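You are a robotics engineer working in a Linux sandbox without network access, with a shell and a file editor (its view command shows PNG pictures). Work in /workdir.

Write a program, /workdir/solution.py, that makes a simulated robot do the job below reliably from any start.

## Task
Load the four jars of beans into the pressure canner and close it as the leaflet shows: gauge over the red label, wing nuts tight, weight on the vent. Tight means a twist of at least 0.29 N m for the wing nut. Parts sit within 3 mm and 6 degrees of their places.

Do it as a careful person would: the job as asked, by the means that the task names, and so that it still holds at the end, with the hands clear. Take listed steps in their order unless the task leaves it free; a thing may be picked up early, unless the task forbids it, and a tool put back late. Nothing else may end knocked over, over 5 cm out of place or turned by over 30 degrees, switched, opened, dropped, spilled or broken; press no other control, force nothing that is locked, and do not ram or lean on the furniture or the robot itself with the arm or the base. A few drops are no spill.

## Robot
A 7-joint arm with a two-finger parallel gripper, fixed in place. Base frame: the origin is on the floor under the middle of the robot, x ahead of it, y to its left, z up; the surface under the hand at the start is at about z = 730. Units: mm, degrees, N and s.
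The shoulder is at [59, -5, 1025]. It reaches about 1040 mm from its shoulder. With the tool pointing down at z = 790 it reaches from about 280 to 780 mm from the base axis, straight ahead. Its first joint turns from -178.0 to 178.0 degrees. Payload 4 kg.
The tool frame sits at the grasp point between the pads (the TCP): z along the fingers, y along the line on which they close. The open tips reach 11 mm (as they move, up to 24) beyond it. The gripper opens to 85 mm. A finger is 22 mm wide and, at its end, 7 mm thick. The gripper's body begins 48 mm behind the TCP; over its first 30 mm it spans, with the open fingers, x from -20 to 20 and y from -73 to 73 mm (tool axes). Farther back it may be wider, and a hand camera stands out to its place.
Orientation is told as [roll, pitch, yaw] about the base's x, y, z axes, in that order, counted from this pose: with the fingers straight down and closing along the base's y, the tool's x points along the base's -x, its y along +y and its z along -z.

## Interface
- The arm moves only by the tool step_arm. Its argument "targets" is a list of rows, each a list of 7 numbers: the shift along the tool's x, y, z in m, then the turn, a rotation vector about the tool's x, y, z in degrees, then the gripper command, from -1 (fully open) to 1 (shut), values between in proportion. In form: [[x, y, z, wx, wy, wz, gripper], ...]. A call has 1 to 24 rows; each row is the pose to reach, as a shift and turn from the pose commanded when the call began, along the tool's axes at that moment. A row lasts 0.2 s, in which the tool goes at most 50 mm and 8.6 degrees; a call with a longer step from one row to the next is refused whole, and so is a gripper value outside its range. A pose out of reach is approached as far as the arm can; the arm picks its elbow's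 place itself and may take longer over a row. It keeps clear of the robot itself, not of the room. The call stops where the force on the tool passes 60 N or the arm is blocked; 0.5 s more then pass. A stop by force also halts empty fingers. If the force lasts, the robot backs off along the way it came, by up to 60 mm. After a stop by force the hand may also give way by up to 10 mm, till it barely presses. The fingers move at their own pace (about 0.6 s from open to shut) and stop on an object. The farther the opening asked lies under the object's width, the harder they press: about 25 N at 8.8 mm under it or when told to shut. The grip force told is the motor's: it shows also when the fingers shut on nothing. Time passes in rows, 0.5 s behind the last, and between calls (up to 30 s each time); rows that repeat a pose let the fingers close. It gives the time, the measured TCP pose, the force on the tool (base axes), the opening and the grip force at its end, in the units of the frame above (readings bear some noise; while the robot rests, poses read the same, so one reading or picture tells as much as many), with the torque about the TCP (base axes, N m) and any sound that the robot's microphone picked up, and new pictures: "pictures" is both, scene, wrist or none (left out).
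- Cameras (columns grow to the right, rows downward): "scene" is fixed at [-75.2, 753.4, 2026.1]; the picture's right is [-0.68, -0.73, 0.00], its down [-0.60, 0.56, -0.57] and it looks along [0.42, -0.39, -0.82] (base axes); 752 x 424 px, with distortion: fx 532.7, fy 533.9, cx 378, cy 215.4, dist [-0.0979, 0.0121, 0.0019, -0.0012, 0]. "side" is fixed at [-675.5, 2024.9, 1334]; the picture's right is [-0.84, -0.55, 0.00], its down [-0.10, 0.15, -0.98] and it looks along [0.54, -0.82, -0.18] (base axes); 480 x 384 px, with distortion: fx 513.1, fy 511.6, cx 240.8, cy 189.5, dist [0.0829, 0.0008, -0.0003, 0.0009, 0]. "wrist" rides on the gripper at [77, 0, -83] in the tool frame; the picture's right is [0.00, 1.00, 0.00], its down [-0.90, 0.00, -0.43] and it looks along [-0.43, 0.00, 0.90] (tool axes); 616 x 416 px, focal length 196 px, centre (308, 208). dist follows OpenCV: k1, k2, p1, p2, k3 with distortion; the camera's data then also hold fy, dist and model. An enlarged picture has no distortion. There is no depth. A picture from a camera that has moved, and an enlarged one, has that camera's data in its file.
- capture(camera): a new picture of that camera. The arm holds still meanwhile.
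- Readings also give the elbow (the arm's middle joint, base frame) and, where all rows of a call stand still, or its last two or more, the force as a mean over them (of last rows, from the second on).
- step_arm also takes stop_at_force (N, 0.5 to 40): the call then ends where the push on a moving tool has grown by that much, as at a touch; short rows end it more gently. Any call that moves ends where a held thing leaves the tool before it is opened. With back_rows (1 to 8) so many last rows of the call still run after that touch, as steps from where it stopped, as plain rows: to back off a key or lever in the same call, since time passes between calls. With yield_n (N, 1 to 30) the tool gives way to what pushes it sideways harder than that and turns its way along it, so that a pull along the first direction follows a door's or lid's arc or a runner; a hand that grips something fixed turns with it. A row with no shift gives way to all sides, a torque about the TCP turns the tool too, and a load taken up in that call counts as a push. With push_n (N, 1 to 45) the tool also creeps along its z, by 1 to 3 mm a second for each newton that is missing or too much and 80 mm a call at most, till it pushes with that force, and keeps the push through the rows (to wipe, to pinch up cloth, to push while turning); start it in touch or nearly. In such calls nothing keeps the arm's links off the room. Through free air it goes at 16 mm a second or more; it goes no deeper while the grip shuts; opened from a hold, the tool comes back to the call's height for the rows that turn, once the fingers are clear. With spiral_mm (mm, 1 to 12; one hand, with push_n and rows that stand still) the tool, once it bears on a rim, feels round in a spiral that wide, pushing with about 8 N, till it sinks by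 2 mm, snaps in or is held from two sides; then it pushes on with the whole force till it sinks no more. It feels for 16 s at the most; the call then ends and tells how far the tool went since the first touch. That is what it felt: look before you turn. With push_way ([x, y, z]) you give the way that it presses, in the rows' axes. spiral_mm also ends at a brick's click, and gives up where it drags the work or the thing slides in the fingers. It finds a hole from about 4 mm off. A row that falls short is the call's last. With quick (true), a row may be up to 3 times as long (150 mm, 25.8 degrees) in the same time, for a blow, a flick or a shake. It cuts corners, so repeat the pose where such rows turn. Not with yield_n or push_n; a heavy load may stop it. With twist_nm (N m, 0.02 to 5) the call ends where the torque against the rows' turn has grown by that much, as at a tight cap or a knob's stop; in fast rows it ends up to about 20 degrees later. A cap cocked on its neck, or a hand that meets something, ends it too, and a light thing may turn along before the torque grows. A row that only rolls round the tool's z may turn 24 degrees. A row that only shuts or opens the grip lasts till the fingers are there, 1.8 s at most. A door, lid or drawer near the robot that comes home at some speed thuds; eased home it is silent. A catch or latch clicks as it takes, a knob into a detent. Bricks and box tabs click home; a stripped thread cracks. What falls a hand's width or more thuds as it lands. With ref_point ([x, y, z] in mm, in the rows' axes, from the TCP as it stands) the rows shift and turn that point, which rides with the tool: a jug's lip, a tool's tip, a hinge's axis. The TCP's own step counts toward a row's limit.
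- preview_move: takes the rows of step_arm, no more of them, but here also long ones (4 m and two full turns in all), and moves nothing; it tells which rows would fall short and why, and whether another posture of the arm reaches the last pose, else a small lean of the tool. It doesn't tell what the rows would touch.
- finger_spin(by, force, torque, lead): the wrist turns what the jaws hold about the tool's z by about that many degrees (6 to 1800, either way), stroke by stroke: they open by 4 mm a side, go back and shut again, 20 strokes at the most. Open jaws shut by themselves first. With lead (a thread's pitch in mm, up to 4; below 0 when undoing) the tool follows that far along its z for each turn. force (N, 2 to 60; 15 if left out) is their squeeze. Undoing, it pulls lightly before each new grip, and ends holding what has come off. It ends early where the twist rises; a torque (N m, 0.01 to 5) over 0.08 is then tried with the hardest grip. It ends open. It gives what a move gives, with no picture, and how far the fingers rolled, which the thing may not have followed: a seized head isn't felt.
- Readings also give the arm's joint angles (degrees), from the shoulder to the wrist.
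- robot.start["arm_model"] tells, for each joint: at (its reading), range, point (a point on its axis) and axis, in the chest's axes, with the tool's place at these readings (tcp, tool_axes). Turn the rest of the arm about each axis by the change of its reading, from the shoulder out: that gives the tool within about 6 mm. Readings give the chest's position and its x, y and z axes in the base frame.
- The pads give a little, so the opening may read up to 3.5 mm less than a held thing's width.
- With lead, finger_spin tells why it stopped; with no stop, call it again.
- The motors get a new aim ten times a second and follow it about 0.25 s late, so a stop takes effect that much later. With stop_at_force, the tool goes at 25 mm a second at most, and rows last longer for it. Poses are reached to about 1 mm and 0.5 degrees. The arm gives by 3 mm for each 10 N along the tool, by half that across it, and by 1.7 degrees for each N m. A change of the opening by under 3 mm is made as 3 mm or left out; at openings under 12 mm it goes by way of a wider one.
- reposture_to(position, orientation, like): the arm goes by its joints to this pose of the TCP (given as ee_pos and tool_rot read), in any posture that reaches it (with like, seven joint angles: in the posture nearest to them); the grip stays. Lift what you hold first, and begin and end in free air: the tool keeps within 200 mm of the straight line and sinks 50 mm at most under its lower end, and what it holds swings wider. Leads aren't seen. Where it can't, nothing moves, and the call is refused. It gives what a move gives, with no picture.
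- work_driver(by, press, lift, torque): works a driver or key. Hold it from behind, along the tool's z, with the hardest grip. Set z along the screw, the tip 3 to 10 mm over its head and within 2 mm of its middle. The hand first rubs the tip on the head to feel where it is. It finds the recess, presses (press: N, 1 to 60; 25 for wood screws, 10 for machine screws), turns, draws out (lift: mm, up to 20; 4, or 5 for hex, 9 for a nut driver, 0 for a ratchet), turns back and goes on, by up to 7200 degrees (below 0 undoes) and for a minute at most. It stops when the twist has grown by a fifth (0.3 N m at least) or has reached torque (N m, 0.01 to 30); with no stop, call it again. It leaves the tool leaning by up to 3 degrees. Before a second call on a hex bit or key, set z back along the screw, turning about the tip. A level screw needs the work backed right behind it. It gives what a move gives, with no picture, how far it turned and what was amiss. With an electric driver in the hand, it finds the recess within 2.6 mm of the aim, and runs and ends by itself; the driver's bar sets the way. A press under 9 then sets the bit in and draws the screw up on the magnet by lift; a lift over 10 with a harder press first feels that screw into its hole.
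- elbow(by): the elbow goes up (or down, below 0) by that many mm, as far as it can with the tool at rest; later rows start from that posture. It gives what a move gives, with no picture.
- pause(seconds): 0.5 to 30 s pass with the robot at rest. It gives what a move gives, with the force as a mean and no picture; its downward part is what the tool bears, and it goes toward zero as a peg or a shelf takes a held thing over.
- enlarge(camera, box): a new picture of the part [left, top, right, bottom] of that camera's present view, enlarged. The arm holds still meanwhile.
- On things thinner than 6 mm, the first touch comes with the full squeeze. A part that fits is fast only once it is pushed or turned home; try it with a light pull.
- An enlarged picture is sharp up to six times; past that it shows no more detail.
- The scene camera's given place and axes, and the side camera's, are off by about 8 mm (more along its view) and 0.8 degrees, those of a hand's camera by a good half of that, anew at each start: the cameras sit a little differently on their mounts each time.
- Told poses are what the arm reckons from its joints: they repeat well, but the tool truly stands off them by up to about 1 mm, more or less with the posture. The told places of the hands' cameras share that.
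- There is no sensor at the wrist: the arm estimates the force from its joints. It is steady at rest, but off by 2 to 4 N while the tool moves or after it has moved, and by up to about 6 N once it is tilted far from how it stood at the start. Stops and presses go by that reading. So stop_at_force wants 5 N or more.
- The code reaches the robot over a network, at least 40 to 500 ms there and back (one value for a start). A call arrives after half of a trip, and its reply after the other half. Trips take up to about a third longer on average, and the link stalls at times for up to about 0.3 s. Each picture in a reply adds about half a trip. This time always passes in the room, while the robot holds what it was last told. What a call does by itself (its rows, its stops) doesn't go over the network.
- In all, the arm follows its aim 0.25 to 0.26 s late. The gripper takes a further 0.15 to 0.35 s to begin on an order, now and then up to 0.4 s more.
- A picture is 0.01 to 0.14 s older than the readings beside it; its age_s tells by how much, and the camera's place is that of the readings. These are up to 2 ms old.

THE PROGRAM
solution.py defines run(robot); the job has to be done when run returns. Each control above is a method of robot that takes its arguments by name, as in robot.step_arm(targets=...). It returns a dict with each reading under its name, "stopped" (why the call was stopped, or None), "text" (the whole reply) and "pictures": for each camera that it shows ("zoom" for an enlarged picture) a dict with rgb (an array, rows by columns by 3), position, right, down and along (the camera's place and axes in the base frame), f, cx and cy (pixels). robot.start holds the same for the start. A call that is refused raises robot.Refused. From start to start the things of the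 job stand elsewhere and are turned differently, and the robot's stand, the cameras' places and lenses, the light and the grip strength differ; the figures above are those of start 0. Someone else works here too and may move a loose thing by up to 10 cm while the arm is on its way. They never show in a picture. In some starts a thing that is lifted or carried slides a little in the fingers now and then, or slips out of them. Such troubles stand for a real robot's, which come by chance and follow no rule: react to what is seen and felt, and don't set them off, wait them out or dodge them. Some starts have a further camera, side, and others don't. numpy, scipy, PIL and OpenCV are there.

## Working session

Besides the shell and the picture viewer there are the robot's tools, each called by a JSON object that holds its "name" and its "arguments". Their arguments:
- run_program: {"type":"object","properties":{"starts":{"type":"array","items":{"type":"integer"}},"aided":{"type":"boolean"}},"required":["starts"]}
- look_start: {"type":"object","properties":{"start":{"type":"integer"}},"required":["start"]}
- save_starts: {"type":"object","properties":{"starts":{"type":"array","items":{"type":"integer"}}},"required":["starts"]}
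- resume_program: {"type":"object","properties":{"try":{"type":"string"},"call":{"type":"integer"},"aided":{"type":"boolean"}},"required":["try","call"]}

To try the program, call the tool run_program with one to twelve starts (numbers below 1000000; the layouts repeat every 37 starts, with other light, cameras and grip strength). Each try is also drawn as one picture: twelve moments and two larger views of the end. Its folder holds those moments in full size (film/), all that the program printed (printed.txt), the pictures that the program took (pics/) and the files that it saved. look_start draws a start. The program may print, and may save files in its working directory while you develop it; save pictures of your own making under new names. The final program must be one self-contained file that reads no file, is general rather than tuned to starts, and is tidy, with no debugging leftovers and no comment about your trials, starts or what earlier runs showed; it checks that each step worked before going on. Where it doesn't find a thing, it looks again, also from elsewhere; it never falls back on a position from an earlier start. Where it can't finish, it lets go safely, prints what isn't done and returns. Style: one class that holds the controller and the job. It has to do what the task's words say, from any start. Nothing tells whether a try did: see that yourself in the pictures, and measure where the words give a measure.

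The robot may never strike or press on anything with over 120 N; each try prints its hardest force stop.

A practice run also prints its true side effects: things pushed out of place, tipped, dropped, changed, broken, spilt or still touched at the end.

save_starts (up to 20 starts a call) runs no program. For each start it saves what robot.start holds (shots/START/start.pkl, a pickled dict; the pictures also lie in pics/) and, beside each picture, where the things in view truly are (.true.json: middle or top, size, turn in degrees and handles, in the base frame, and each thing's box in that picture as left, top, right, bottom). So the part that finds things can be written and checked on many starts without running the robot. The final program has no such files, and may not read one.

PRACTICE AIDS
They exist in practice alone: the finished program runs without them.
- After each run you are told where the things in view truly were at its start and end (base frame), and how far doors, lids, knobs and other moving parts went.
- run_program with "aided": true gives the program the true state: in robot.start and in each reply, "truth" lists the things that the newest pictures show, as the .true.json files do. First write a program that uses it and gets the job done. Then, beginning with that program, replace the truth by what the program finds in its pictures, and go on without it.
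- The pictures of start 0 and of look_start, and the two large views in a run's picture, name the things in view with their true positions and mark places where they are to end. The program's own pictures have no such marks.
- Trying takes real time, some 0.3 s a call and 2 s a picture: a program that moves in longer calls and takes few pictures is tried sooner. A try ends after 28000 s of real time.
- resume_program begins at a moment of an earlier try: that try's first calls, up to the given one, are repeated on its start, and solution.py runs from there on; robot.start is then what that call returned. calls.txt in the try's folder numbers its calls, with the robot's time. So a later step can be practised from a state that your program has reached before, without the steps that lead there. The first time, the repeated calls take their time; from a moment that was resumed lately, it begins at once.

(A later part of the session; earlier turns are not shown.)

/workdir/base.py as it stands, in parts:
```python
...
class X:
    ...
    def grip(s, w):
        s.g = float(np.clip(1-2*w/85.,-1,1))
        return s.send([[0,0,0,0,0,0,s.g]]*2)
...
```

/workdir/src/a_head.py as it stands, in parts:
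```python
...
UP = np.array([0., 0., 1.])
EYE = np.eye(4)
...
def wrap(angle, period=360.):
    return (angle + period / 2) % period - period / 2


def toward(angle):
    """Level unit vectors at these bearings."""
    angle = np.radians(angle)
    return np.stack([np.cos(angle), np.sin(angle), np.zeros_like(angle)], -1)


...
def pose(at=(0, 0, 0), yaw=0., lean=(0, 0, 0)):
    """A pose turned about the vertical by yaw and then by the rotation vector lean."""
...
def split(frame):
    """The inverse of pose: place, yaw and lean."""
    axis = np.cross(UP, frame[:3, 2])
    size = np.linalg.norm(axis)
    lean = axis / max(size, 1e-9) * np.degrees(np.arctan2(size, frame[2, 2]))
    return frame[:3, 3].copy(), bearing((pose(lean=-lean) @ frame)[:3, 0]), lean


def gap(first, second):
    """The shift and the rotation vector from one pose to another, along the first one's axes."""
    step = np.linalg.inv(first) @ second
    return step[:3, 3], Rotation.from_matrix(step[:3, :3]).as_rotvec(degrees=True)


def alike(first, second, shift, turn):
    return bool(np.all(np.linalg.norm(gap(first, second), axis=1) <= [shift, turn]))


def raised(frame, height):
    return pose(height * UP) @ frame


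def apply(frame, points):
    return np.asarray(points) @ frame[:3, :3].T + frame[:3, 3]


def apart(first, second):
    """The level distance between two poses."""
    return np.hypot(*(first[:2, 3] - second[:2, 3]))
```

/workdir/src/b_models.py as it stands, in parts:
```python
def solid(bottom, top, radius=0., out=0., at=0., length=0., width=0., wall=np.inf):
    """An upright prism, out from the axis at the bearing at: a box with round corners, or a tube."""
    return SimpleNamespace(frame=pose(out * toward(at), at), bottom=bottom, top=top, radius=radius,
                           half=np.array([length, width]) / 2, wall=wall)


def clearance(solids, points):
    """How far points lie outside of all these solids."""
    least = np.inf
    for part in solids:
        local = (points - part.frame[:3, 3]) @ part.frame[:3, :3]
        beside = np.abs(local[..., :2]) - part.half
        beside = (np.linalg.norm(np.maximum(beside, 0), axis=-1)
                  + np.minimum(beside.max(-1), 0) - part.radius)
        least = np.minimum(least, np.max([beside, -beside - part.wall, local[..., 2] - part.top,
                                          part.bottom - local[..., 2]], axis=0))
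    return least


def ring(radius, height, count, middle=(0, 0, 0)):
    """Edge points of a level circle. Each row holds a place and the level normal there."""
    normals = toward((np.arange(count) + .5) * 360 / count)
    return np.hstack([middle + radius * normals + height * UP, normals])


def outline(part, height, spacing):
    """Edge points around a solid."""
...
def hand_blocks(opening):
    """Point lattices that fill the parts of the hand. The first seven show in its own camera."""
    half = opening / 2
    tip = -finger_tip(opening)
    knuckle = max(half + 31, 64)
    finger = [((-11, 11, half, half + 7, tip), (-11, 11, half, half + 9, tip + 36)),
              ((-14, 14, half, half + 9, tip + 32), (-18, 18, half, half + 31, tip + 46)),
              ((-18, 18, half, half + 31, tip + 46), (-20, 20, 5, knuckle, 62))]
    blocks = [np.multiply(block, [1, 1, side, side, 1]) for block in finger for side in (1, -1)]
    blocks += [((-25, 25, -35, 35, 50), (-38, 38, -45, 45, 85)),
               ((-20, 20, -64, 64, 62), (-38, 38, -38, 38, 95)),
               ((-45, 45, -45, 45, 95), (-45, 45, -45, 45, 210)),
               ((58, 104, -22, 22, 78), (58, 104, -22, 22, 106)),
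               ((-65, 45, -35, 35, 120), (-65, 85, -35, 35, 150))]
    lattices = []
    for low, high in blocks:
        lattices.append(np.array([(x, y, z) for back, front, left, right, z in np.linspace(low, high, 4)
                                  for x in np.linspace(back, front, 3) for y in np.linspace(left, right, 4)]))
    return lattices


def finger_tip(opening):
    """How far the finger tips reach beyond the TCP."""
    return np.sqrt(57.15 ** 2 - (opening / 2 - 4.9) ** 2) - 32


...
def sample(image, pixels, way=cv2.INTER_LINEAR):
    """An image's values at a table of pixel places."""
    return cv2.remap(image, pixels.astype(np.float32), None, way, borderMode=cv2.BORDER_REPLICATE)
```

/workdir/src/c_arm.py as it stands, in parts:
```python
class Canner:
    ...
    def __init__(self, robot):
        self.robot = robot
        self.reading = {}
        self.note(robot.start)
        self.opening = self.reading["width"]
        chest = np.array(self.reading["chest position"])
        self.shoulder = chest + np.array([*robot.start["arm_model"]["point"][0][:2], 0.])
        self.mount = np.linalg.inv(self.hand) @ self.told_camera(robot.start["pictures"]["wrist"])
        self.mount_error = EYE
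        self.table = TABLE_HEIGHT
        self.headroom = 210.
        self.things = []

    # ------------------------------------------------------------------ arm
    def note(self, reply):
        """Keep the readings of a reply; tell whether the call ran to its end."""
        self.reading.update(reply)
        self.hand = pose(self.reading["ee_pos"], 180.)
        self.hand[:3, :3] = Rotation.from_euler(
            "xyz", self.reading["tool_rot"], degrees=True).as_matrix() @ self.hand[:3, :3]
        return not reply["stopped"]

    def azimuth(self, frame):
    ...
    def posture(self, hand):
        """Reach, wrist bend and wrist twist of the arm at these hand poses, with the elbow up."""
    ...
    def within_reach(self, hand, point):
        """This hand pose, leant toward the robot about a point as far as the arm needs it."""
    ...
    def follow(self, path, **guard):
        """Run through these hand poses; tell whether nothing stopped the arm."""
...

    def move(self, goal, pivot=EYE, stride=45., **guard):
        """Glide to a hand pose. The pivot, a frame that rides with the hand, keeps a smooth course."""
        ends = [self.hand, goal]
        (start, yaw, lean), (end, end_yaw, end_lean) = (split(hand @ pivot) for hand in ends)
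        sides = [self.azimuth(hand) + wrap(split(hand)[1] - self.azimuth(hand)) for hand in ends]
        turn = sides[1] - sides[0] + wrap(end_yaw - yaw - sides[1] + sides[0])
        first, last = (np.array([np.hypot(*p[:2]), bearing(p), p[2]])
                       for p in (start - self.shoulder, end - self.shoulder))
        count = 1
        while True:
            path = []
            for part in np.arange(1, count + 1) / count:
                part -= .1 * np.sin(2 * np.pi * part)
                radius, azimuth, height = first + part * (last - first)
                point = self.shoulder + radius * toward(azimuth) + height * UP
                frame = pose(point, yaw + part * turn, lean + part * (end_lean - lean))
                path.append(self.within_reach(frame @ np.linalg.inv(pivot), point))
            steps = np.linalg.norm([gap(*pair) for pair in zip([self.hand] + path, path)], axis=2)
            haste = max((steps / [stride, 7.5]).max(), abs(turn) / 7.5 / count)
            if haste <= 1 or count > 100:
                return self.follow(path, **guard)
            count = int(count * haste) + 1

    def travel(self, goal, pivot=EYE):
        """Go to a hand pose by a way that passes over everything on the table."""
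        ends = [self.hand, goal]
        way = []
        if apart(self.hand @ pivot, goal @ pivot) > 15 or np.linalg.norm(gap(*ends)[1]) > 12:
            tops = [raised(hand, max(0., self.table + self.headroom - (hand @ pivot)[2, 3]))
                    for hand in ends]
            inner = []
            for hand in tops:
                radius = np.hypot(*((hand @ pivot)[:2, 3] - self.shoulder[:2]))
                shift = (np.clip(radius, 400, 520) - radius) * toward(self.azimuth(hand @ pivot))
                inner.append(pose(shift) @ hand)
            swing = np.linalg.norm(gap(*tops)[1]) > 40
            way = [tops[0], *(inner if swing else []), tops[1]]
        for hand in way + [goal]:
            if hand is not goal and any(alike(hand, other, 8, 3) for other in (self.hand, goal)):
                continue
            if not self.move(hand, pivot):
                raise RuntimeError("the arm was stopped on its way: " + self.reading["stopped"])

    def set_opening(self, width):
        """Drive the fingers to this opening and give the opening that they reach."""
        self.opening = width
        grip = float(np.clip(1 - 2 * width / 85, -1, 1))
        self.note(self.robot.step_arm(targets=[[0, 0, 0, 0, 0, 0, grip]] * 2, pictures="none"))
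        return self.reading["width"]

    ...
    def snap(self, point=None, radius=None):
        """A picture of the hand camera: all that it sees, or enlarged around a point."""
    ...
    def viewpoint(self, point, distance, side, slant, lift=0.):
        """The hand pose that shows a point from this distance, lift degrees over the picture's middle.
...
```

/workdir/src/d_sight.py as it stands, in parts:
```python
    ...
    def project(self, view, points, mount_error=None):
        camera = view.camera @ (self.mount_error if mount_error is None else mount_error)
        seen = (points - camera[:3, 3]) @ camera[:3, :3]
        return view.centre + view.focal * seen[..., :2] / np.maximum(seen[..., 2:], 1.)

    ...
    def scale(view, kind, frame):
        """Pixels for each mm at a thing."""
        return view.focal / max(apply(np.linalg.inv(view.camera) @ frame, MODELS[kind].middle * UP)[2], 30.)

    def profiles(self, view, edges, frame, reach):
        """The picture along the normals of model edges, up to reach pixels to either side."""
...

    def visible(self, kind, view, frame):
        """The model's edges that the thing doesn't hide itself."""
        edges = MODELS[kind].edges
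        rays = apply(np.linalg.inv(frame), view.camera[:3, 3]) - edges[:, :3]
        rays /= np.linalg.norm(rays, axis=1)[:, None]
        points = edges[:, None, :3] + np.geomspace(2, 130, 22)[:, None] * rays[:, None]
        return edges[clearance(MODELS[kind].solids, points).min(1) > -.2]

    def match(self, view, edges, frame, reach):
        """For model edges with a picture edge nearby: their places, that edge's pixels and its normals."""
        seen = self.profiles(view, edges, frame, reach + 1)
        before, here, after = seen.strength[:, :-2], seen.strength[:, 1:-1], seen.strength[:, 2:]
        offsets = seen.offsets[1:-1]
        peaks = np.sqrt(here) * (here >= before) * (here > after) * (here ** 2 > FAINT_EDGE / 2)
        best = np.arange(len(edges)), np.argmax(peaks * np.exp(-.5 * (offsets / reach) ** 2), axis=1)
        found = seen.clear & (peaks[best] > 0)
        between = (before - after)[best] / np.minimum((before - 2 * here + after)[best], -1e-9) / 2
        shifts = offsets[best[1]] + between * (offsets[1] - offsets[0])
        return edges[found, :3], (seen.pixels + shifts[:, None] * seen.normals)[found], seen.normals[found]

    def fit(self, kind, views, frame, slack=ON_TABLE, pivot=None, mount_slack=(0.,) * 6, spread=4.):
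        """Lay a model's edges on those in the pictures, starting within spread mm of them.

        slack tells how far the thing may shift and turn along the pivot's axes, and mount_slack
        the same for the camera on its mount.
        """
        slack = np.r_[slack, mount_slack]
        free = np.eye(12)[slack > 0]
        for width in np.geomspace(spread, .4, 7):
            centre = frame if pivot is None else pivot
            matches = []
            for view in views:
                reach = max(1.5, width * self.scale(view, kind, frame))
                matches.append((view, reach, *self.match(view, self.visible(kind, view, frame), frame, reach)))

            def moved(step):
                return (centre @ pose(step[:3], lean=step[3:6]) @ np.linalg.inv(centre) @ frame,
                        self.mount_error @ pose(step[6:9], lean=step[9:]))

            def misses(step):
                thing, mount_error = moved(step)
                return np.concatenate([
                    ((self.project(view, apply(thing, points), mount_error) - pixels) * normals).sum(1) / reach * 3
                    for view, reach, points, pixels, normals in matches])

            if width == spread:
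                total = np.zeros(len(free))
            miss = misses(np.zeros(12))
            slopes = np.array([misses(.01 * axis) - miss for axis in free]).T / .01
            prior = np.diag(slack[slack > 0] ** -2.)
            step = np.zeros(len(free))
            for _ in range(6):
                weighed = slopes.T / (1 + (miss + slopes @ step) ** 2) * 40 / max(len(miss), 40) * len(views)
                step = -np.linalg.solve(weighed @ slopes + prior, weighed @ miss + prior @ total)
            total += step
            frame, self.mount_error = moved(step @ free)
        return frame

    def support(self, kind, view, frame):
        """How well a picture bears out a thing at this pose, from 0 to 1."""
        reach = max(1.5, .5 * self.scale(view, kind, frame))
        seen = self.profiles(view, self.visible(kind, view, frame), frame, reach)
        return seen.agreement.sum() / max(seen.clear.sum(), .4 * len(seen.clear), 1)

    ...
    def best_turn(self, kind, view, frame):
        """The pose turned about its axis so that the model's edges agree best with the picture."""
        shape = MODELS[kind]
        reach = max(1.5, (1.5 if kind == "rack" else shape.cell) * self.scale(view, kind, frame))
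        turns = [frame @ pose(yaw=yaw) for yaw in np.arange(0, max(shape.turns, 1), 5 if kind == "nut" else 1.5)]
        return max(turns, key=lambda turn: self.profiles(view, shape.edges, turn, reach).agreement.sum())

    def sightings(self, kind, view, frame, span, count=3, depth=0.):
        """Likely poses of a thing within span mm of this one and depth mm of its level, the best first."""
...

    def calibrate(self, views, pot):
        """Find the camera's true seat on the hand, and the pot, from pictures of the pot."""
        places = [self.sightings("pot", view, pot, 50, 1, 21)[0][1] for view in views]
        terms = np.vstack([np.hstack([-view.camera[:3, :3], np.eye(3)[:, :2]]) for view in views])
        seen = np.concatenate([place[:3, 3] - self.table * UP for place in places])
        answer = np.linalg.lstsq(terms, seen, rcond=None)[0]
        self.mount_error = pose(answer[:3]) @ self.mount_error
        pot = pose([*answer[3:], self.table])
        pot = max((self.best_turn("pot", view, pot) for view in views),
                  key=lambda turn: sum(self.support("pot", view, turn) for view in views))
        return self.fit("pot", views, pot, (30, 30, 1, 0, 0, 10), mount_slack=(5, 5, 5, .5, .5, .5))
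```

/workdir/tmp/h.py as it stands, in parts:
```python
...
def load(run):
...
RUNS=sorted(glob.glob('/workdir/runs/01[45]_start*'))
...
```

```bash
cd /workdir; cat > src/b2_things.py <<'E'

STUDS = (0., 120., 240.)
STUD_CIRCLE = 133.
VENT = 62.3
EVERY_WAY = tuple(range(0, 360, 15))


def model(solids, edges, **facts):
    """A kind of thing.

    solids, edges: its shape. circles: (radius, height) of the round edges by which it is spotted,
    in steps of cell mm. turns: the turn after which it looks the same, 0 if it is round.
    middle, extent: the height and radius of the space that a close picture of it shows.
    face, tint: points on top, and the range of the log ratios red/green and green/blue there.
    count: how many there are. width: its width between the pads.
    grip: the height at which the pads bear, and how far the TCP is behind that place.
    grip_yaws: the ways that the hand may face. seat_turns: the step between its fitting turns.
    guide: how far over its seat it meets what guides it there.
    """
    edges = np.vstack(edges)
    bare = clearance(solids, edges[:, :3] + .8 * (edges[:, 3:] + UP)) > 0
    facts = {"tint": ((-.15, -.15), (.15, .15)), "count": 1, "grip_yaws": EVERY_WAY, "seat_turns": 15, **facts}
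    return SimpleNamespace(solids=solids, edges=edges[bare], top=max(part.top for part in solids), **facts)


def pot_model():
    """The first stud lies along x, the red label opposite it."""
    lugs = [solid(130, 143.6, out=129, at=at, length=34.5, width=26.2) for at in STUDS]
    studs = [solid(143, 167, 4, STUD_CIRCLE, at) for at in STUDS]
    handles = [solid(100, 113, out=124, at=at, length=28, width=56) for at in (90, 270)]
    edges = [ring(112, 144, 100), ring(104, 144, 100)]
    edges += [outline(lug, lug.top, 3) for lug in lugs] + [outline(handle, handle.top, 4) for handle in handles]
    return model([solid(0, 144, 112, wall=8), *lugs, *studs, *handles], edges, circles=[(112, 144), (104, 144)],
                 cell=3., turns=360, middle=140, extent=175, face=ring(108, 144, 40))


def lid_model():
    """The vent lies along x, the gauge opposite it."""
    bar = solid(52, 64.3, length=18, width=96)
    bosses = [solid(6, 14.3, 13.7, STUD_CIRCLE, at) for at in STUDS]
    necks = [solid(6, 14, out=120, at=at, length=24, width=23) for at in STUDS]
    fittings = [solid(14, 26, 70), solid(20, 52, 5, VENT), solid(33, 77, out=68, at=180, length=24, width=44)]
    edges = [ring(111.5, 14, 90), ring(100, 14.4, 48), outline(bar, bar.top, 4)]
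    edges += [outline(boss, boss.top, 4) for boss in bosses]
    edges += [ring(4.5, 14.5, 16, boss.frame[:3, 3]) for boss in bosses]
    return model([solid(0, 14, 111.5), bar, *bosses, *necks, *fittings], edges, circles=[(111.5, 14), (100, 14.4)],
                 cell=3., turns=360, middle=20, extent=175, face=ring(106, 14, 40),
                 width=19.6, grip=(58, 5), grip_yaws=(90, 270), seat_turns=360, guide=23)


def rack_model():
    """One of its four rings lies along x."""
    dots = [apply(pose(yaw=45.), [14 * x, 14 * y, 0]) for x in range(-6, 7) for y in range(-6, 7)]
    edges = [ring(100.2, 7, 120)] + [ring(2.8, 7, 4, dot) for dot in dots if 20 < np.hypot(*dot[:2]) < 88]
    return model([solid(0, 7, 100), solid(0, 100, 4), solid(100, 122, 11)], edges, circles=[(100, 7)],
                 cell=3., turns=90, middle=20, extent=130, face=ring(95, 7, 40),
                 width=21.6, grip=(111, 7), seat_turns=90, guide=138)


def jar_model():
    return model([solid(0, 86, 29), solid(86, 100.5, 27.5)], [ring(27.5, 100.5, 48), ring(21.3, 100.5, 16)],
                 circles=[(27.5, 100.5)], cell=1.5, turns=0, middle=95, extent=55, face=ring(14, 100, 20),
                 tint=((0, .42), (.32, .9)), count=4, width=57.2, grip=(88, 8), guide=31)


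def nut_model():
    """Its wings lie along x."""
    wings = [solid(6, 22, out=16, at=at, length=16, width=7) for at in (0, 180)]
    edges = [ring(11.7, 17.4, 32), ring(4.15, 18, 20), ring(11.7, 0, 24)]
    edges += [outline(wing, wing.top, 2) for wing in wings]
    return model([solid(0, 17.4, 11.7), *wings], edges, circles=[(11.7, 17), (4.15, 18)],
                 cell=1.2, turns=180, middle=15, extent=45, face=ring(8, 18, 20),
                 count=3, width=24., grip=(13, 18), grip_yaws=(0, 180), guide=6)


def weight_model():
    return model([solid(0, 25.2, 15.85), solid(25, 38.4, 10.9)],
                 [ring(15.85, 25.2, 36), ring(10.9, 38.4, 36), ring(15.9, 0, 24)], circles=[(16, 24), (11, 38)],
                 cell=1.2, turns=0, middle=25, extent=45, face=ring(6, 40, 20),
                 tint=((.25, -.2), (1.6, .25)), width=31.2, grip=(17, 16), guide=17)


MODELS = dict(pot=pot_model(), lid=lid_model(), rack=rack_model(), jar=jar_model(), nut=nut_model(),
              weight=weight_model())
LABEL = np.array([112.5 * toward(at) + height * UP for at in np.arange(166., 195, 4) for height in (55, 70, 85)])
FAINT_EDGE = 1e-3
SURE = .5
ON_TABLE = (30., 30., 0., 0., 0., 10.)

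E
python3 - <<'E'
s=open('/workdir/src/b_models.py').read()
s=s.replace('''def clearance(solids, points):
    """How far points lie outside of all these solids."""''','''def clearance(solids, points, from_above=False):
    """How far points lie outside of all these solids; from above, what they overhang counts as inside."""''')
s=s.replace('''        least = np.minimum(least, np.max([beside, -beside - part.wall, local[..., 2] - part.top,
                                          part.bottom - local[..., 2]], axis=0))''','''        sides = [beside, -beside - part.wall, local[..., 2] - part.top, part.bottom - local[..., 2]]
        least = np.minimum(least, np.max(sides[:3] if from_above else sides, axis=0))''')
s=s.replace("(-11, 11, half, half + 7, tip), (-11, 11, half, half + 9, tip + 36)","(-11, 11, half, half + 7.5, tip), (-11, 11, half, half + 13, tip + 36)")
s=s.replace("(-14, 14, half, half + 9, tip + 32), (-18, 18, half, half + 31, tip + 46)","(-12, 12, half, half + 10, tip + 33), (-14, 14, half, half + 31, tip + 48)")
s=s.replace("(-18, 18, half, half + 31, tip + 46), (-20, 20, 5, knuckle, 62)","(-14, 14, half, half + 31, tip + 48), (-20, 20, 5, knuckle, 62)")
open('/workdir/src/b_models.py','w').write(s)

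s=open('/workdir/src/c_arm.py').read()
s=s.replace('''        self.reading = {}
        self.note(robot.start)
''','''        self.reading = {}
        self.things = []
        self.held, self.grasp = None, EYE
        self.note(robot.start)
''').replace('''        self.headroom = 210.
        self.things = []
''','''        self.white = self.wood = np.zeros(2)
''')
s=s.replace('''        return not reply["stopped"]
''','''        if self.held:
            self.held.frame = self.hand @ np.linalg.inv(self.grasp)
        return not reply["stopped"]
''')
s=s.replace('''    def move(self, goal, pivot=EYE, stride=45., **guard):
        """Glide to a hand pose. The pivot, a frame that rides with the hand, keeps a smooth course."""
        ends = [self.hand, goal]
''','''    def pivot(self):
        """The frame that is kept on course, as the hand sees it: that of a held thing, else its own."""
        return np.linalg.inv(self.grasp) if self.held else EYE

    def move(self, goal, stride=45., **guard):
        """Glide to a hand pose; tell whether nothing stopped the arm."""
        ends, pivot = [self.hand, goal], self.pivot()
''')
s=s.replace('''    def travel(self, goal, pivot=EYE):
        """Go to a hand pose by a way that passes over everything on the table."""
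        ends = [self.hand, goal]
''','''    def headroom(self):
        """The height at which the pivot passes over everything on the table."""
        tops = [thing.frame[2, 3] + MODELS[thing.kind].top for thing in self.things if thing is not self.held]
        return max([self.table + MODELS["pot"].top, *tops]) + 45

    def travel(self, goal):
        """Go to a hand pose by a way that passes over everything on the table."""
        ends, pivot = [self.hand, goal], self.pivot()
''')
s=s.replace("self.table + self.headroom - (hand @ pivot)[2, 3]))\n                    for hand in ends]","self.headroom() - (hand @ pivot)[2, 3])) for hand in ends]")
s=s.replace("if not self.move(hand, pivot):","if not self.move(hand):")
open('/workdir/src/c_arm.py','w').write(s)

s=open('/workdir/src/d_sight.py').read()
i=s.index("    def visible"); j=s.index("    def match")
s=s[:i]+'''    def visible(self, kind, view, frame):
        """The model's edges that neither the thing itself nor a thing of another kind hides."""
        edges = MODELS[kind].edges
        places = apply(frame, edges[:, :3])
        rays = view.camera[:3, 3] - places
        rays /= np.linalg.norm(rays, axis=1)[:, None]
        points = places[:, None] + np.r_[2:12:2, 12:170:6][:, None] * rays[:, None]
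        screens = [(kind, frame)] + [
            (thing.kind, thing.frame) for thing in self.things
            if thing.kind != kind and apart(thing.frame, frame) < MODELS[kind].extent + MODELS[thing.kind].extent]
        shown = np.ones(len(edges), bool)
        for other, place in screens:
            shown[shown] = clearance(MODELS[other].solids, apply(np.linalg.inv(place), points[shown])).min(1) > -.2
        return edges[shown]

'''+s[j:]
i=s.index("        slack = np.r_[slack"); j=s.index("    def support")
s=s[:i]+'''        slack = np.r_[slack, mount_slack]
        free, prior = np.eye(12)[slack > 0], np.diag(slack[slack > 0] ** -2.)
        pivot = frame if pivot is None else pivot
        within, mount_error = np.linalg.inv(pivot) @ frame, self.mount_error

        def moved(change):
            change = change @ free
            return (pivot @ pose(change[:3], lean=change[3:6]) @ within,
                    mount_error @ pose(change[6:9], lean=change[9:]))

        def misses(change):
            thing, camera = moved(change)
            return np.concatenate([
                ((self.project(view, apply(thing, points), camera) - pixels) * normals).sum(1) * 3 / reach
                for view, reach, (points, pixels, normals) in zip(views, reaches, matches)])

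        change = np.zeros(len(free))
        shown = [self.visible(kind, view, frame) for view in views]
        if min(map(len, shown)) < 8:
            return frame
        for width in np.geomspace(spread, .4, 7):
            reaches = [max(1.5, width * self.scale(view, kind, frame)) for view in views]
            matches = [self.match(view, edges, frame, reach) for view, edges, reach in zip(views, shown, reaches)]
            miss = misses(change)
            slopes = np.array([misses(change + .01 * axis) - miss for axis in np.eye(len(free))]).T / .01
            step = np.zeros(len(free))
            for _ in range(6):
                weighed = slopes.T / (1 + (miss + slopes @ step) ** 2) * min(1, 40 * len(views) / (len(miss) + 1))
                step = -np.linalg.solve(weighed @ slopes + prior, weighed @ miss + prior @ change)
            change = change + step
            frame, self.mount_error = moved(change)
        return frame

'''+s[j:]
s=s.replace('''        seen = self.profiles(view, self.visible(kind, view, frame), frame, reach)
        return seen.agreement.sum() / max(seen.clear.sum(), .4 * len(seen.clear), 1)''','''        edges = self.visible(kind, view, frame)
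        if len(edges) < 8:
            return 0.
        seen = self.profiles(view, edges, frame, reach)
        return seen.agreement.sum() / max(seen.clear.sum(), .25 * len(MODELS[kind].edges))''')
s=s.replace('''np.arange(0, max(shape.turns, 1), 5 if kind == "nut" else 1.5)]''','''np.arange(-shape.turns / 2, shape.turns / 2 + 1, step)]''').replace('''        turns = [frame @''','''        step = 5 if kind == "nut" else 1.5
        turns = [frame @''')
i=s.index("    def calibrate")
s=s[:i]+'''    def tints(self, view, points):
        """The log ratios red/green and green/blue at those of the points that are in view."""
        pixels = self.project(view, points)[None]
        rgb = np.log(sample(view.rgb, pixels)[0] + 5.)[sample(view.clear, pixels, cv2.INTER_NEAREST)[0] > 0]
        return rgb[:, :2] - rgb[:, 1:] - self.white

    def share(self, view, points, low, high):
        """The share of these points that show a tint in this range."""
        tints = self.tints(view, points)
        return ((tints > low) & (tints < high)).all(1).sum() / max(len(tints), len(points) / 3)

    def looks_right(self, kind, view, frame):
        """Whether what is seen there has the thing's colour and stands on the table."""
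        shape = MODELS[kind]
        around = apply(frame, ring(.8 * shape.extent, 0, 24)[:, :3])
        return (self.share(view, apply(frame, shape.face[:, :3]), *shape.tint) > .5
                and self.share(view, around, self.wood - .2, self.wood + .2) > .2)
'''
open('/workdir/src/d_sight.py','w').write(s)
E
cat > src/e_job.py <<'E'

    # ------------------------------------------------------- finding things

    def loose(self, kind):
        return [thing for thing in self.things if thing.kind == kind and not thing.seated]

    def seated(self, kind):
        return [thing for thing in self.things if thing.kind == kind and thing.seated]

    def missing(self, kind):
        return MODELS[kind].count - sum(thing.kind == kind for thing in self.things)

    def close_up(self, kind, frame, margin=0.):
        return self.snap(apply(frame, MODELS[kind].middle * UP), MODELS[kind].extent + margin)

    def confirm(self, kind, frame, span=12., depth=0.):
        """The pose at which an enlarged picture shows a thing near this pose, or None."""
        view = self.close_up(kind, frame, span / 2)
        found = self.sightings(kind, view, frame, span, 2, depth)
        return found[0][1] if found and found[0][0] > SURE else None

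    def outlooks(self, around=None):
        """Hand poses from which to search the table: first around a place, then all over."""
        if around is not None:
            for side in (0, 100, -100):
                yield self.viewpoint(np.r_[around[:2, 3], self.table], 450, side, 10)
        for radius, azimuths in ((520, (40, 10, 70, -20, 100, -50)), (380, (-35, -5, 25, 55, 85)),
                                 (680, (85, 55, 25, -5, -35))):
            for azimuth in azimuths:
                point = np.r_[self.shoulder[:2], self.table] + radius * toward(azimuth)
                yield self.viewpoint(point, 470, 0, 0)

    def find_pot(self):
        """Find the pot, and from pictures all around it the camera's true seat on the hand."""
        for index, hand in enumerate(self.outlooks()):
            (self.travel if index else self.straighten)(hand)
            view = self.snap()
            found = self.sightings("pot", view, pose([*view.camera[:2, 3], self.table]), 480, 1, 14)
            if found and found[0][0] > SURE and self.calibrate(pose([*found[0][1][:2, 3], self.table])):
                return
        raise RuntimeError("the pot was not found")

    def calibrate(self, pot):
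        views, places = [], []
        for side, slant, distance in ((-140, 35, 330), (-60, 15, 310), (0, 25, 290), (60, 35, 310), (140, 20, 330)):
            self.travel(self.viewpoint(apply(pot, MODELS["pot"].middle * UP), distance, side, slant, 10))
            view = self.close_up("pot", pot, 10)
            for support, place in self.sightings("pot", view, pot, 50, 1, 21)[:1]:
                if support > SURE:
                    views.append(view)
                    places.append(place[:3, 3] - self.table * UP)
        if len(views) < 4:
            return False
        terms = np.vstack([np.hstack([-view.camera[:3, :3], np.eye(3)[:, :2]]) for view in views])
        answer = np.linalg.lstsq(terms, np.concatenate(places), rcond=None)[0]
        self.mount_error = pose(answer[:3]) @ self.mount_error
        pot = self.best_turn("pot", views[0], pose([*answer[3:], self.table]))
        self.white, self.wood = (
            np.median(np.vstack([self.tints(view, apply(pot, points[:, :3])) for view in views]), 0)
            for points in (MODELS["pot"].face, ring(190, 0, 60)))
        self.wood = self.wood - self.white

        def evidence(turn):
            label = apply(turn, LABEL)
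            facing = [view for view in views if (view.camera[:3, 3] - label[0]) @ turn[:3, 0] < -20]
            red = max([self.share(view, label, (.6, -.3), (2.5, .4)) for view in facing], default=0)
            return red + sum(self.support("pot", view, turn) for view in views)

        pot = max((pot @ pose(yaw=yaw) for yaw in STUDS), key=evidence)
        pot = self.fit("pot", views, pot, (30, 30, .5, 0, 0, 10), mount_slack=(5, 5, 5, .5, .5, .5))
        if min(self.support("pot", view, pot) for view in views) < SURE:
            self.mount_error, self.white = EYE, np.zeros(2)
            return False
        self.table = pot[2, 3]
        self.things.append(SimpleNamespace(kind="pot", frame=pot, seated=True))
        return True

    def scan(self, span=480.):
        """Bring the list of loose things up to date with what the camera shows from here."""
        view = self.snap()
        under = pose([*view.camera[:2, 3], self.table])
        for kind, shape in MODELS.items():
            if len(self.seated(kind)) == shape.count:
                continue
            seen = [frame for support, frame in self.sightings(kind, view, under, span, 2 * shape.count + 2)
                    if support > .3 and self.looks_right(kind, view, frame)]
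            unseen = [thing for thing in self.loose(kind) if all(apart(thing.frame, frame) > 6 for frame in seen)]
            for frame in seen:
                if any(apart(thing.frame, frame) <= 6 for thing in self.loose(kind)):
                    continue
                frame = self.confirm(kind, frame)
                if frame is None or apart(frame, self.seated("pot")[0].frame) < 120:
                    continue
                twins = self.loose(kind) if self.missing(kind) else unseen
                twin = min(twins, key=lambda thing: apart(thing.frame, frame), default=None)
                if twin and apart(twin.frame, frame) < (shape.circles[0][0] * 1.8 if self.missing(kind) else 130):
                    twin.frame = frame
                elif self.missing(kind):
                    self.things.append(SimpleNamespace(kind=kind, frame=frame, seated=False))

    def survey(self, kinds, around=None):
        """Search the table until all things of these kinds are known."""
        for hand in self.outlooks(around):
            if not any(map(self.missing, kinds)):
                return
            self.travel(hand)
            self.scan()
        lacking = [kind for kind in kinds if self.missing(kind)]
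        if lacking:
            raise RuntimeError("not found: " + ", ".join(lacking))

    def forget(self, thing):
        self.things = [other for other in self.things if other is not thing]

    def canner(self):
        """The part of the canner by which its place is told: the lid once that is on, else the pot."""
        return (self.seated("lid") + self.seated("pot"))[0]

    def watch_canner(self):
        """Make sure of the canner's place; tell whether it could be seen from here."""
        base = self.canner()
        view = self.close_up(base.kind, base.frame)
        frame = self.fit(base.kind, [view], base.frame, (1, 1, 0, 0, 0, .4), spread=2.5)
        if self.support(base.kind, view, frame) < SURE:
            return False
        self.shift_canner(frame)
        return True

    def shift_canner(self, frame):
        shift = frame @ np.linalg.inv(self.canner().frame)
        for thing in self.things:
            if thing.seated:
                thing.frame = shift @ thing.frame

    def find_canner(self):
        """Look for the canner from the robot's side of it, where a held thing hides little of it."""
        base = self.canner()
        azimuth = self.azimuth(base.frame)
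        radius = max(np.hypot(*(base.frame[:2, 3] - self.shoulder[:2])) - 210, 380)
        for side, aside in ((90, -8), (-90, 8), (90, 12), (-90, -12)):
            point = np.r_[self.shoulder[:2], self.headroom() + 90] + radius * toward(azimuth + aside)
            grasp = np.linalg.inv(self.pivot())
            self.travel(pose(point, azimuth + side - split(grasp)[1]) @ grasp)
            for support, frame in self.sightings(base.kind, self.snap(), base.frame, 200, 2)[:1]:
                frame = self.confirm(base.kind, frame) if support > .35 else None
                if frame is not None:
                    yaw = wrap(gap(base.frame, frame)[1][2], 120)
                    return self.shift_canner(pose(frame[:3, 3], split(base.frame)[1] + yaw))
        raise RuntimeError("the canner is no longer to be seen")

    # ----------------------------------------------------- taking and placing

    def strain(self, hand, opening, mine, rise):
        """How ill a hand pose suits the arm and the things around, also on the way up from it."""
        reach, bend, twist = self.posture(np.array([hand, raised(hand, rise)]))
        side = wrap(split(hand)[1] - self.azimuth(hand))
        points = apply(hand, np.vstack(hand_blocks(opening)))
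        room = min([12., *(
            clearance(MODELS[thing.kind].solids, apply(np.linalg.inv(thing.frame), points), True).min()
            for thing in self.things
            if thing is not mine and apart(thing.frame, hand) < MODELS[thing.kind].extent + 170)])
        return (3 * max(0, reach[0] - 720) + .3 * max(0, reach[1] - 715) + max(0, 340 - reach[0])
                + 2 * max(0, 22 - bend.min()) + 3 * max(0, max(abs(side), *abs(twist)) - 140)
                + max(0, abs(wrap(twist - side)).max() - 35) + abs(side) / 60
                + .25 * (12 - room) ** 2 + 20 * max(0, 2 - room))

    def plan(self, thing, seat):
        """The best way to hold a thing, both to take it and to seat it: its cost and the grasp."""
        shape = MODELS[thing.kind]
        plans = []
        rolls = range(-18, 19, 3) if thing.kind == "lid" else (0,)
        for pitch in range(-28, 29, 4):
            setting = {yaw: self.strain(seat @ self.grasp_at(shape, yaw, pitch), shape.width + 8, thing, 40)
                       for yaw in (shape.grip_yaws if shape.seat_turns == 360 else EVERY_WAY)}
            for yaw, roll in itertools.product(shape.grip_yaws, rolls):
                grasp = self.grasp_at(shape, yaw, pitch, roll)
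                cost = self.strain(thing.frame @ grasp, self.gape(shape), thing, 20)
                cost += min(setting[(yaw + turn) % 360] for turn in range(0, 360, shape.seat_turns))
                plans.append((cost + (pitch / 8) ** 2 + abs(roll) * 1.5, grasp))
        return min(plans, key=lambda plan: plan[0])

    @staticmethod
    def grasp_at(shape, yaw, pitch, roll=0):
        return pose(shape.grip[0] * UP, yaw) @ pose(lean=(roll, pitch, 0)) @ pose(shape.grip[1] * UP)

    @staticmethod
    def gape(shape):
        """The opening with which the fingers go down around a thing."""
        return shape.width + 18

    def descend(self, goal, force=7., stride=8.):
        """Go down to a hand pose, stopping at a touch; a stop counts once it comes twice in one place."""
        for _ in range(4):
            height = self.hand[2, 3]
            if self.move(goal, stride, stop_at_force=force):
                return True
            self.check_hold()
            if height - self.hand[2, 3] < 1:
                break
        return False

    def check_hold(self):
        if self.held and self.reading["width"] < MODELS[self.held.kind].width - 8:
            raise RuntimeError("the " + self.held.kind + " slipped out of the fingers")

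    def take(self, thing, grasp):
        """Take a thing up; tell whether it is in the hand."""
        shape = MODELS[thing.kind]
        self.set_opening(self.gape(shape))
        height = max(55., self.table + 160 - (thing.frame @ grasp)[2, 3])
        self.travel(raised(thing.frame @ grasp, height))
        before = [other.frame for other in self.things]
        self.scan(220.)
        frame = self.confirm(thing.kind, thing.frame)
        if frame is None:
            self.forget(thing)
            return False
        thing.frame = frame
        if len(before) != len(self.things) or not all(
                alike(old, other.frame, 8, 15) for old, other in zip(before, self.things)):
            return False
        self.move(raised(frame @ grasp, height))
        if self.descend(frame @ grasp):
            frame = self.confirm(thing.kind, frame)
            if frame is not None and alike(frame, thing.frame, 4, 6):
                thing.frame = frame
                if abs(self.set_opening(0) - shape.width) < 4:
                    self.held, self.grasp = thing, np.linalg.inv(frame) @ self.hand
                    self.move(raised(self.hand, 25), 6)
                    self.check_hold()
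                    return True
                self.set_opening(self.gape(shape))
        self.move(raised(self.hand, height), 15)
        return False

    def watch_held(self):
        """Measure how the held thing sits in the hand; tell whether it could be seen."""
        kind = self.held.kind
        view = self.close_up(kind, self.held.frame)
        pads = view.hand @ pose(-MODELS[kind].grip[1] * UP)
        frame = view.hand @ np.linalg.inv(self.grasp)
        frame = self.fit(kind, [view], frame, (2, 1, 2, 1.5, 3, 2), pads, spread=3.)
        support = self.support(kind, view, frame)
        print("held", kind, round(support, 2), *gap(view.hand @ np.linalg.inv(self.grasp), frame))
        if support < SURE:
            return False
        self.held.frame, self.grasp = frame, np.linalg.inv(frame) @ view.hand
        return True

    def seat_held(self, seat):
        """Lower the held thing onto its seat, a pose relative to the canner; tell whether it sits."""
        thing, shape = self.held, MODELS[self.held.kind]
        self.watch_held()
        seat = min((seat @ pose(yaw=turn) for turn in range(0, 360, shape.seat_turns)), key=lambda turned: self.strain(
            self.canner().frame @ turned @ self.grasp, shape.width + 8, thing, 40))

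        def over(height):
            return raised(self.canner().frame @ seat @ self.grasp, height)

        entry = shape.guide + 8
        hover = max(entry + 15, self.table + 180 - (self.canner().frame @ seat)[2, 3])
        for attempt in range(4):
            self.travel(over(hover))
            self.check_hold()
            if not self.watch_canner():
                print("canner not seen")
                self.find_canner()
                self.travel(over(hover))
            self.watch_held()
            self.move(over(hover), 10)
            if self.descend(over(entry)):
                self.watch_held()
                self.move(over(entry), 5)
                self.descend(over(-4), stride=2.5 if shape.guide < 40 else 8.)
            left = gap(self.canner().frame @ seat, thing.frame)
            print("seat", thing.kind, attempt, *left, self.reading["ft_force"])
            if left[0][2] < 2.5:
                return True
            if abs(left[0][2] - shape.guide) < 5:
                down = self.hand[2, :3] * [-1, 1, 1]
                self.note(self.robot.step_arm(targets=[[0, 0, 0, 0, 0, 0, 1]] * 8, push_n=9, spiral_mm=4,
                                              push_way=down.tolist(), pictures="none"))
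                left = gap(self.canner().frame @ seat, thing.frame)
                print("spiral", *left, self.reading["ft_force"], self.reading["text"].split("\n")[-1])
                if left[0][2] < 2.5:
                    return True
        return False

    def let_go(self):
        thing, self.held = self.held, None
        self.set_opening(self.reading["width"] + (7 if thing.kind == "jar" else 12))
        return thing

    def bring(self, kind, seat):
        """Bring a thing of this kind to its seat and leave it there."""
        for _ in range(8):
            if not self.loose(kind):
                self.survey([kind])
            plans = [(*self.plan(thing, self.canner().frame @ seat), thing) for thing in self.loose(kind)]
            cost, grasp, thing = min(plans, key=lambda plan: plan[0])
            print("plan", kind, round(cost, 1), split(grasp)[1:], thing.frame[:3, 3])
            if self.take(thing, grasp):
                break
        else:
            raise RuntimeError("a " + kind + " could not be taken")
        if not self.seat_held(seat):
            raise RuntimeError("the " + kind + " would not go onto its seat")
        wanted = self.canner().frame @ seat
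        self.let_go()
        yaw = split(thing.frame)[1]
        if MODELS[kind].seat_turns > 15:
            yaw -= wrap(yaw - split(wanted)[1], MODELS[kind].seat_turns)
        thing.frame = pose(wanted[:3, 3], yaw)
        self.move(raised(self.hand, 60), 12)
        frame = self.confirm(kind, thing.frame)
        print("placed", kind, None if frame is None else gap(thing.frame, frame))
        if frame is not None:
            thing.frame = frame
        thing.seated = True
        return thing

    # ------------------------------------------------------------ wing nuts

    def twist_felt(self):
        """The torque with which the work resists a tightening turn of the hand."""
        return float(np.array(self.reading["ft_torque"]) @ self.hand[:3, 2])

    def roll(self, angle, step=7.5, **guard):
        """Turn the hand about its own axis; below zero tightens."""
        count = int(np.ceil(abs(angle) / step))
        return self.follow([self.hand @ pose(yaw=angle * (index + 1) / count) for index in range(count)], **guard)

    def tighten(self, nut):
        """Run a wing nut down and tighten it, with the half open fingers astride its wings as a fork."""
        self.set_opening(FORK_OPENING)
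        length = finger_tip(FORK_OPENING)
        lid = self.canner()
        idle = []
        for stroke in range(20):
            azimuth = self.azimuth(nut.frame)
            tips = apply(nut.frame, FORK_HEIGHT * UP)
            lean = split(self.within_reach(pose(tips + (length + 30) * UP, azimuth), tips + 26 * UP))[2]
            side = wrap(split(nut.frame)[1] - azimuth - 50, 180) + 50

            def fork(side, height=0.):
                return pose(tips + height * UP, azimuth + side, lean) @ pose(length * UP)

            (self.move if stroke else self.travel)(fork(side, 24))
            idle.append(self.twist_felt())
            view = self.close_up("nut", nut.frame)
            frame = self.fit("nut", [view], nut.frame, (0, 0, 1, 0, 0, 15), spread=3.)
            print("stroke", stroke, round(self.support("nut", view, frame), 2), *gap(nut.frame, frame), round(gap(lid.frame, frame)[0][2], 1), np.linalg.norm(lean).round(1), self.reading["joint angles"])
            if self.support("nut", view, frame) > SURE:
                nut.frame = frame
            if not self.descend(fork(side), stride=4.):
                print("fork stopped", gap(fork(side), self.hand))
            idle.append(self.twist_felt())
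            while True:
                left = FORK_END - side - wrap(split(self.hand)[1] - azimuth - side + 120) + 120
                if left > -1 or self.roll(left, twist_nm=.45):
                    break
                felt = []
                while len(felt) < 6 or max(felt[-2:]) > .25 and len(felt) < 20:
                    self.roll(-2.5)
                    felt.append(self.twist_felt() - np.median(idle))
                    if len(felt) > 1 and min(felt[-2:]) > .55:
                        print("tight", np.array(felt).round(2), np.median(idle), self.reading["ft_force"])
                        self.roll(15)
                        self.move(raised(self.hand, 40), 8)
                        return
                print("false stop", np.array(felt).round(2))
            nut.frame = pose(nut.frame[:3, 3] - (side - FORK_END - FORK_LAG) / 360 * 1.25 * UP, azimuth + FORK_END + FORK_LAG)
            nut.frame[2, 3] = max(nut.frame[2, 3], lid.frame[2, 3] + 14.4)
            self.move(fork(FORK_END + 20, 24), 8)
        raise RuntimeError("a wing nut did not come tight")

    # -------------------------------------------------------------- the job

    def work(self):
        self.find_pot()
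        self.survey(list(MODELS))
        rack = self.bring("rack", pose(6 * UP, 45.))
        rings = [np.linalg.inv(self.canner().frame) @ rack.frame @ pose(60 * toward(at) + 7 * UP, at)
                 for at in (0., 90., 180., 270.)]
        for seat in sorted(rings, key=lambda seat: -apart(self.canner().frame @ seat, pose(self.shoulder))):
            self.bring("jar", seat)
        self.bring("lid", pose(138 * UP))
        for at in STUDS:
            self.tighten(self.bring("nut", pose(STUD_CIRCLE * toward(at) + 23 * UP)))
        self.bring("weight", pose([VENT, 0, 35]))


FORK_OPENING, FORK_HEIGHT, FORK_LAG, FORK_END = 28., 9.5, 38., -112.
E
cat > src/dev_run.py <<'E'

import json, traceback
np.set_printoptions(precision=1, suppress=True, linewidth=200)
class Dev(Canner):
    log = []
    def make_view(self, picture, opening):
        import sys
        f = sys._getframe(); names = []
        while f and len(names) < 7:
            names.append(f.f_code.co_name); f = f.f_back
        self.log.append(dict(tag=' '.join(n for n in names if n not in ('make_view', 'snap', 'work', 'run', '<module>')), opening=opening, truth=[], clock=self.reading['clock'],
                             mount_error=self.mount_error.tolist(), white=self.white.tolist(), wood=self.wood.tolist(), table=self.table, mount=self.mount.tolist(),
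                             things=[dict(kind=t.kind, frame=t.frame.tolist(), seated=t.seated, held=t is self.held) for t in self.things]))
        json.dump(self.log, open('log.json', 'w'))
        return super().make_view(picture, opening)
    def note(self, reply):
        ok = super().note(reply)
        if reply['stopped'] and 'force on the tool changed' not in reply['stopped'] and 'torque grew' not in reply['stopped']: print('  STOP', reply['clock'], reply['stopped'])
        for l in reply['text'].split('\n'):
            if 'sound' in l or 'heard' in l: print('  SOUND', reply['clock'], l)
        return ok
def run(robot):
    c = Dev(robot); c.log = []
    try: c.work()
    except RuntimeError as e: print('FAILED', e)
    print('end', c.reading['clock'])
E
cat > mk.sh <<'E'
cd /workdir; cat src/a_head.py src/b_models.py src/b2_things.py src/c_arm.py src/d_sight.py src/e_job.py src/${1:-dev_run}.py > solution.py; python3 -c "import solution" && wc -l solution.py
E
sh mk.sh; cd tmp; cat > t5.py <<'E'
from h import *
import time
L=json.load(open('layouts.json'))
c,V,T=load(RUNS[0])
for s in L:
    c.things=[SimpleNamespace(kind=k,frame=pose([x,y,730],w),seated=k=='pot') for k,x,y,w in L[s]]
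    out=[]; t=time.time()
    def do(kind,seat):
        S=c.canner().frame@seat
        cost,G,th=min(((*c.plan(th,S),th) for th in c.loose(kind)),key=lambda p:p[0])
        l=(pose(yaw=-split(G)[1])@G); l=split(l)[2]
        out.append('%s %.0f(%.0f%s)'%(kind[0],cost,l[1],',r%.0f'%l[0] if abs(l[0])>1 else ''))
        th.frame=S; th.seated=True
    do('rack',pose(6*UP,45.))
    R=[pose(60*toward(a)+13*UP,a) for a in (45.,135.,225.,315.)]
    for r in sorted(R,key=lambda r:-apart(c.canner().frame@r,pose(c.shoulder))): do('jar',r)
    do('lid',pose(138*UP))
    for a in STUDS: do('nut',pose(133*toward(a)+23*UP))
    do('weight',pose([VENT,0,35]))
    print(s,*out,'%.0fs'%(time.time()-t))
E
python3 t5.py
```

```text
1005 solution.py
0 r 0(0) j 3(-8) j 3(-8) j 3(8) j 3(8) l 3(0) n 1(0) n 2(8) n 26(4) w 0(0) 29s
1 r 7(-20) j 3(-8) j 3(-8) j 3(8) j 3(8) l 16(-4,r6) n 13(-24) n 0(0) n 1(0) w 4(-12) 26s
2 r 0(0) j 3(-8) j 3(-8) j 3(8) j 3(8) l 28(-28,r9) n 3(-12) n 1(0) n 1(0) w 0(0) 27s
3 r 1(0) j 3(-8) j 3(-8) j 3(8) j 3(8) l 3(0) n 0(0) n 1(0) n 70(4) w 0(0) 25s
4 r 0(-4) j 3(-8) j 3(-8) j 3(8) j 3(8) l 9(-20) n 1(-4) n 3(-8) n 341(12) w 0(0) 26s
5 r 1(-8) j 3(-8) j 3(-8) j 3(8) j 3(8) l 3(-8) n 6(-16) n 1(0) n 3(8) w 1(-8) 26s
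6 r 1(0) j 3(-8) j 3(-8) j 3(8) j 4(8) l 14(-28) n 4(-12) n 1(0) n 4(12) w 0(0) 23s
7 r 10(-24) j 3(-12) j 3(-12) j 3(8) j 4(8) l 11(-16) n 1(0) n 5(-16) n 65(-20) w 0(0) 23s
8 r 0(0) j 3(-8) j 3(-8) j 3(8) j 3(8) l 5(-16) n 1(0) n 1(0) n 48(28) w 0(0) 24s
9 r 3(-12) j 3(-8) j 3(-8) j 3(8) j 4(8) l 2(0) n 1(-8) n 7(8) n 138(4) w 0(0) 23s
10 r 3(-12) j 3(-8) j 3(-8) j 3(8) j 3(8) l 19(-8,r9) n 16(-20) n 0(0) n 275(-28) w 2(-12) 26s
11 r 0(-4) j 3(-8) j 3(-8) j 3(8) j 3(8) l 7(-12) n 1(-4) n 2(4) n 102(0) w 0(0) 26s
12 r 0(0) j 3(-8) j 3(-8) j 3(8) j 3(8) l 2(0) n 1(-8) n 32(0) n 71(4) w 0(0) 25s
13 r 1(-4) j 3(-8) j 3(-8) j 3(8) j 3(8) l 7(-12) n 6(-16) n 0(0) n 200(28) w 0(-4) 25s
14 r 0(0) j 3(-8) j 3(-8) j 3(8) j 3(8) l 3(0) n 1(0) n 3(8) n 46(28) w 0(0) 24s
15 r 3(-12) j 3(-8) j 3(-8) j 3(8) j 3(8) l 3(0) n 4(-12) n 1(0) n 97(8) w 0(0) 24s
16 r 1(-4) j 3(-8) j 3(-8) j 3(8) j 4(8) l 2(0) n 2(-8) n 1(0) n 3(0) w 0(0) 24s
17 r 0(0) j 3(-8) j 3(-8) j 3(8) j 5(8) l 2(0) n 2(-8) n 1(0) n 1(0) w 0(0) 23s
18 r 3(-12) j 3(-8) j 3(-8) j 3(8) j 3(8) l 11(-20) n 5(-16) n 1(0) n 2(4) w 4(8) 25s
19 r 2(-12) j 3(-8) j 3(-8) j 3(8) j 3(8) l 34(-16) n 11(-24) n 0(0) n 1(0) w 5(-16) 25s
```

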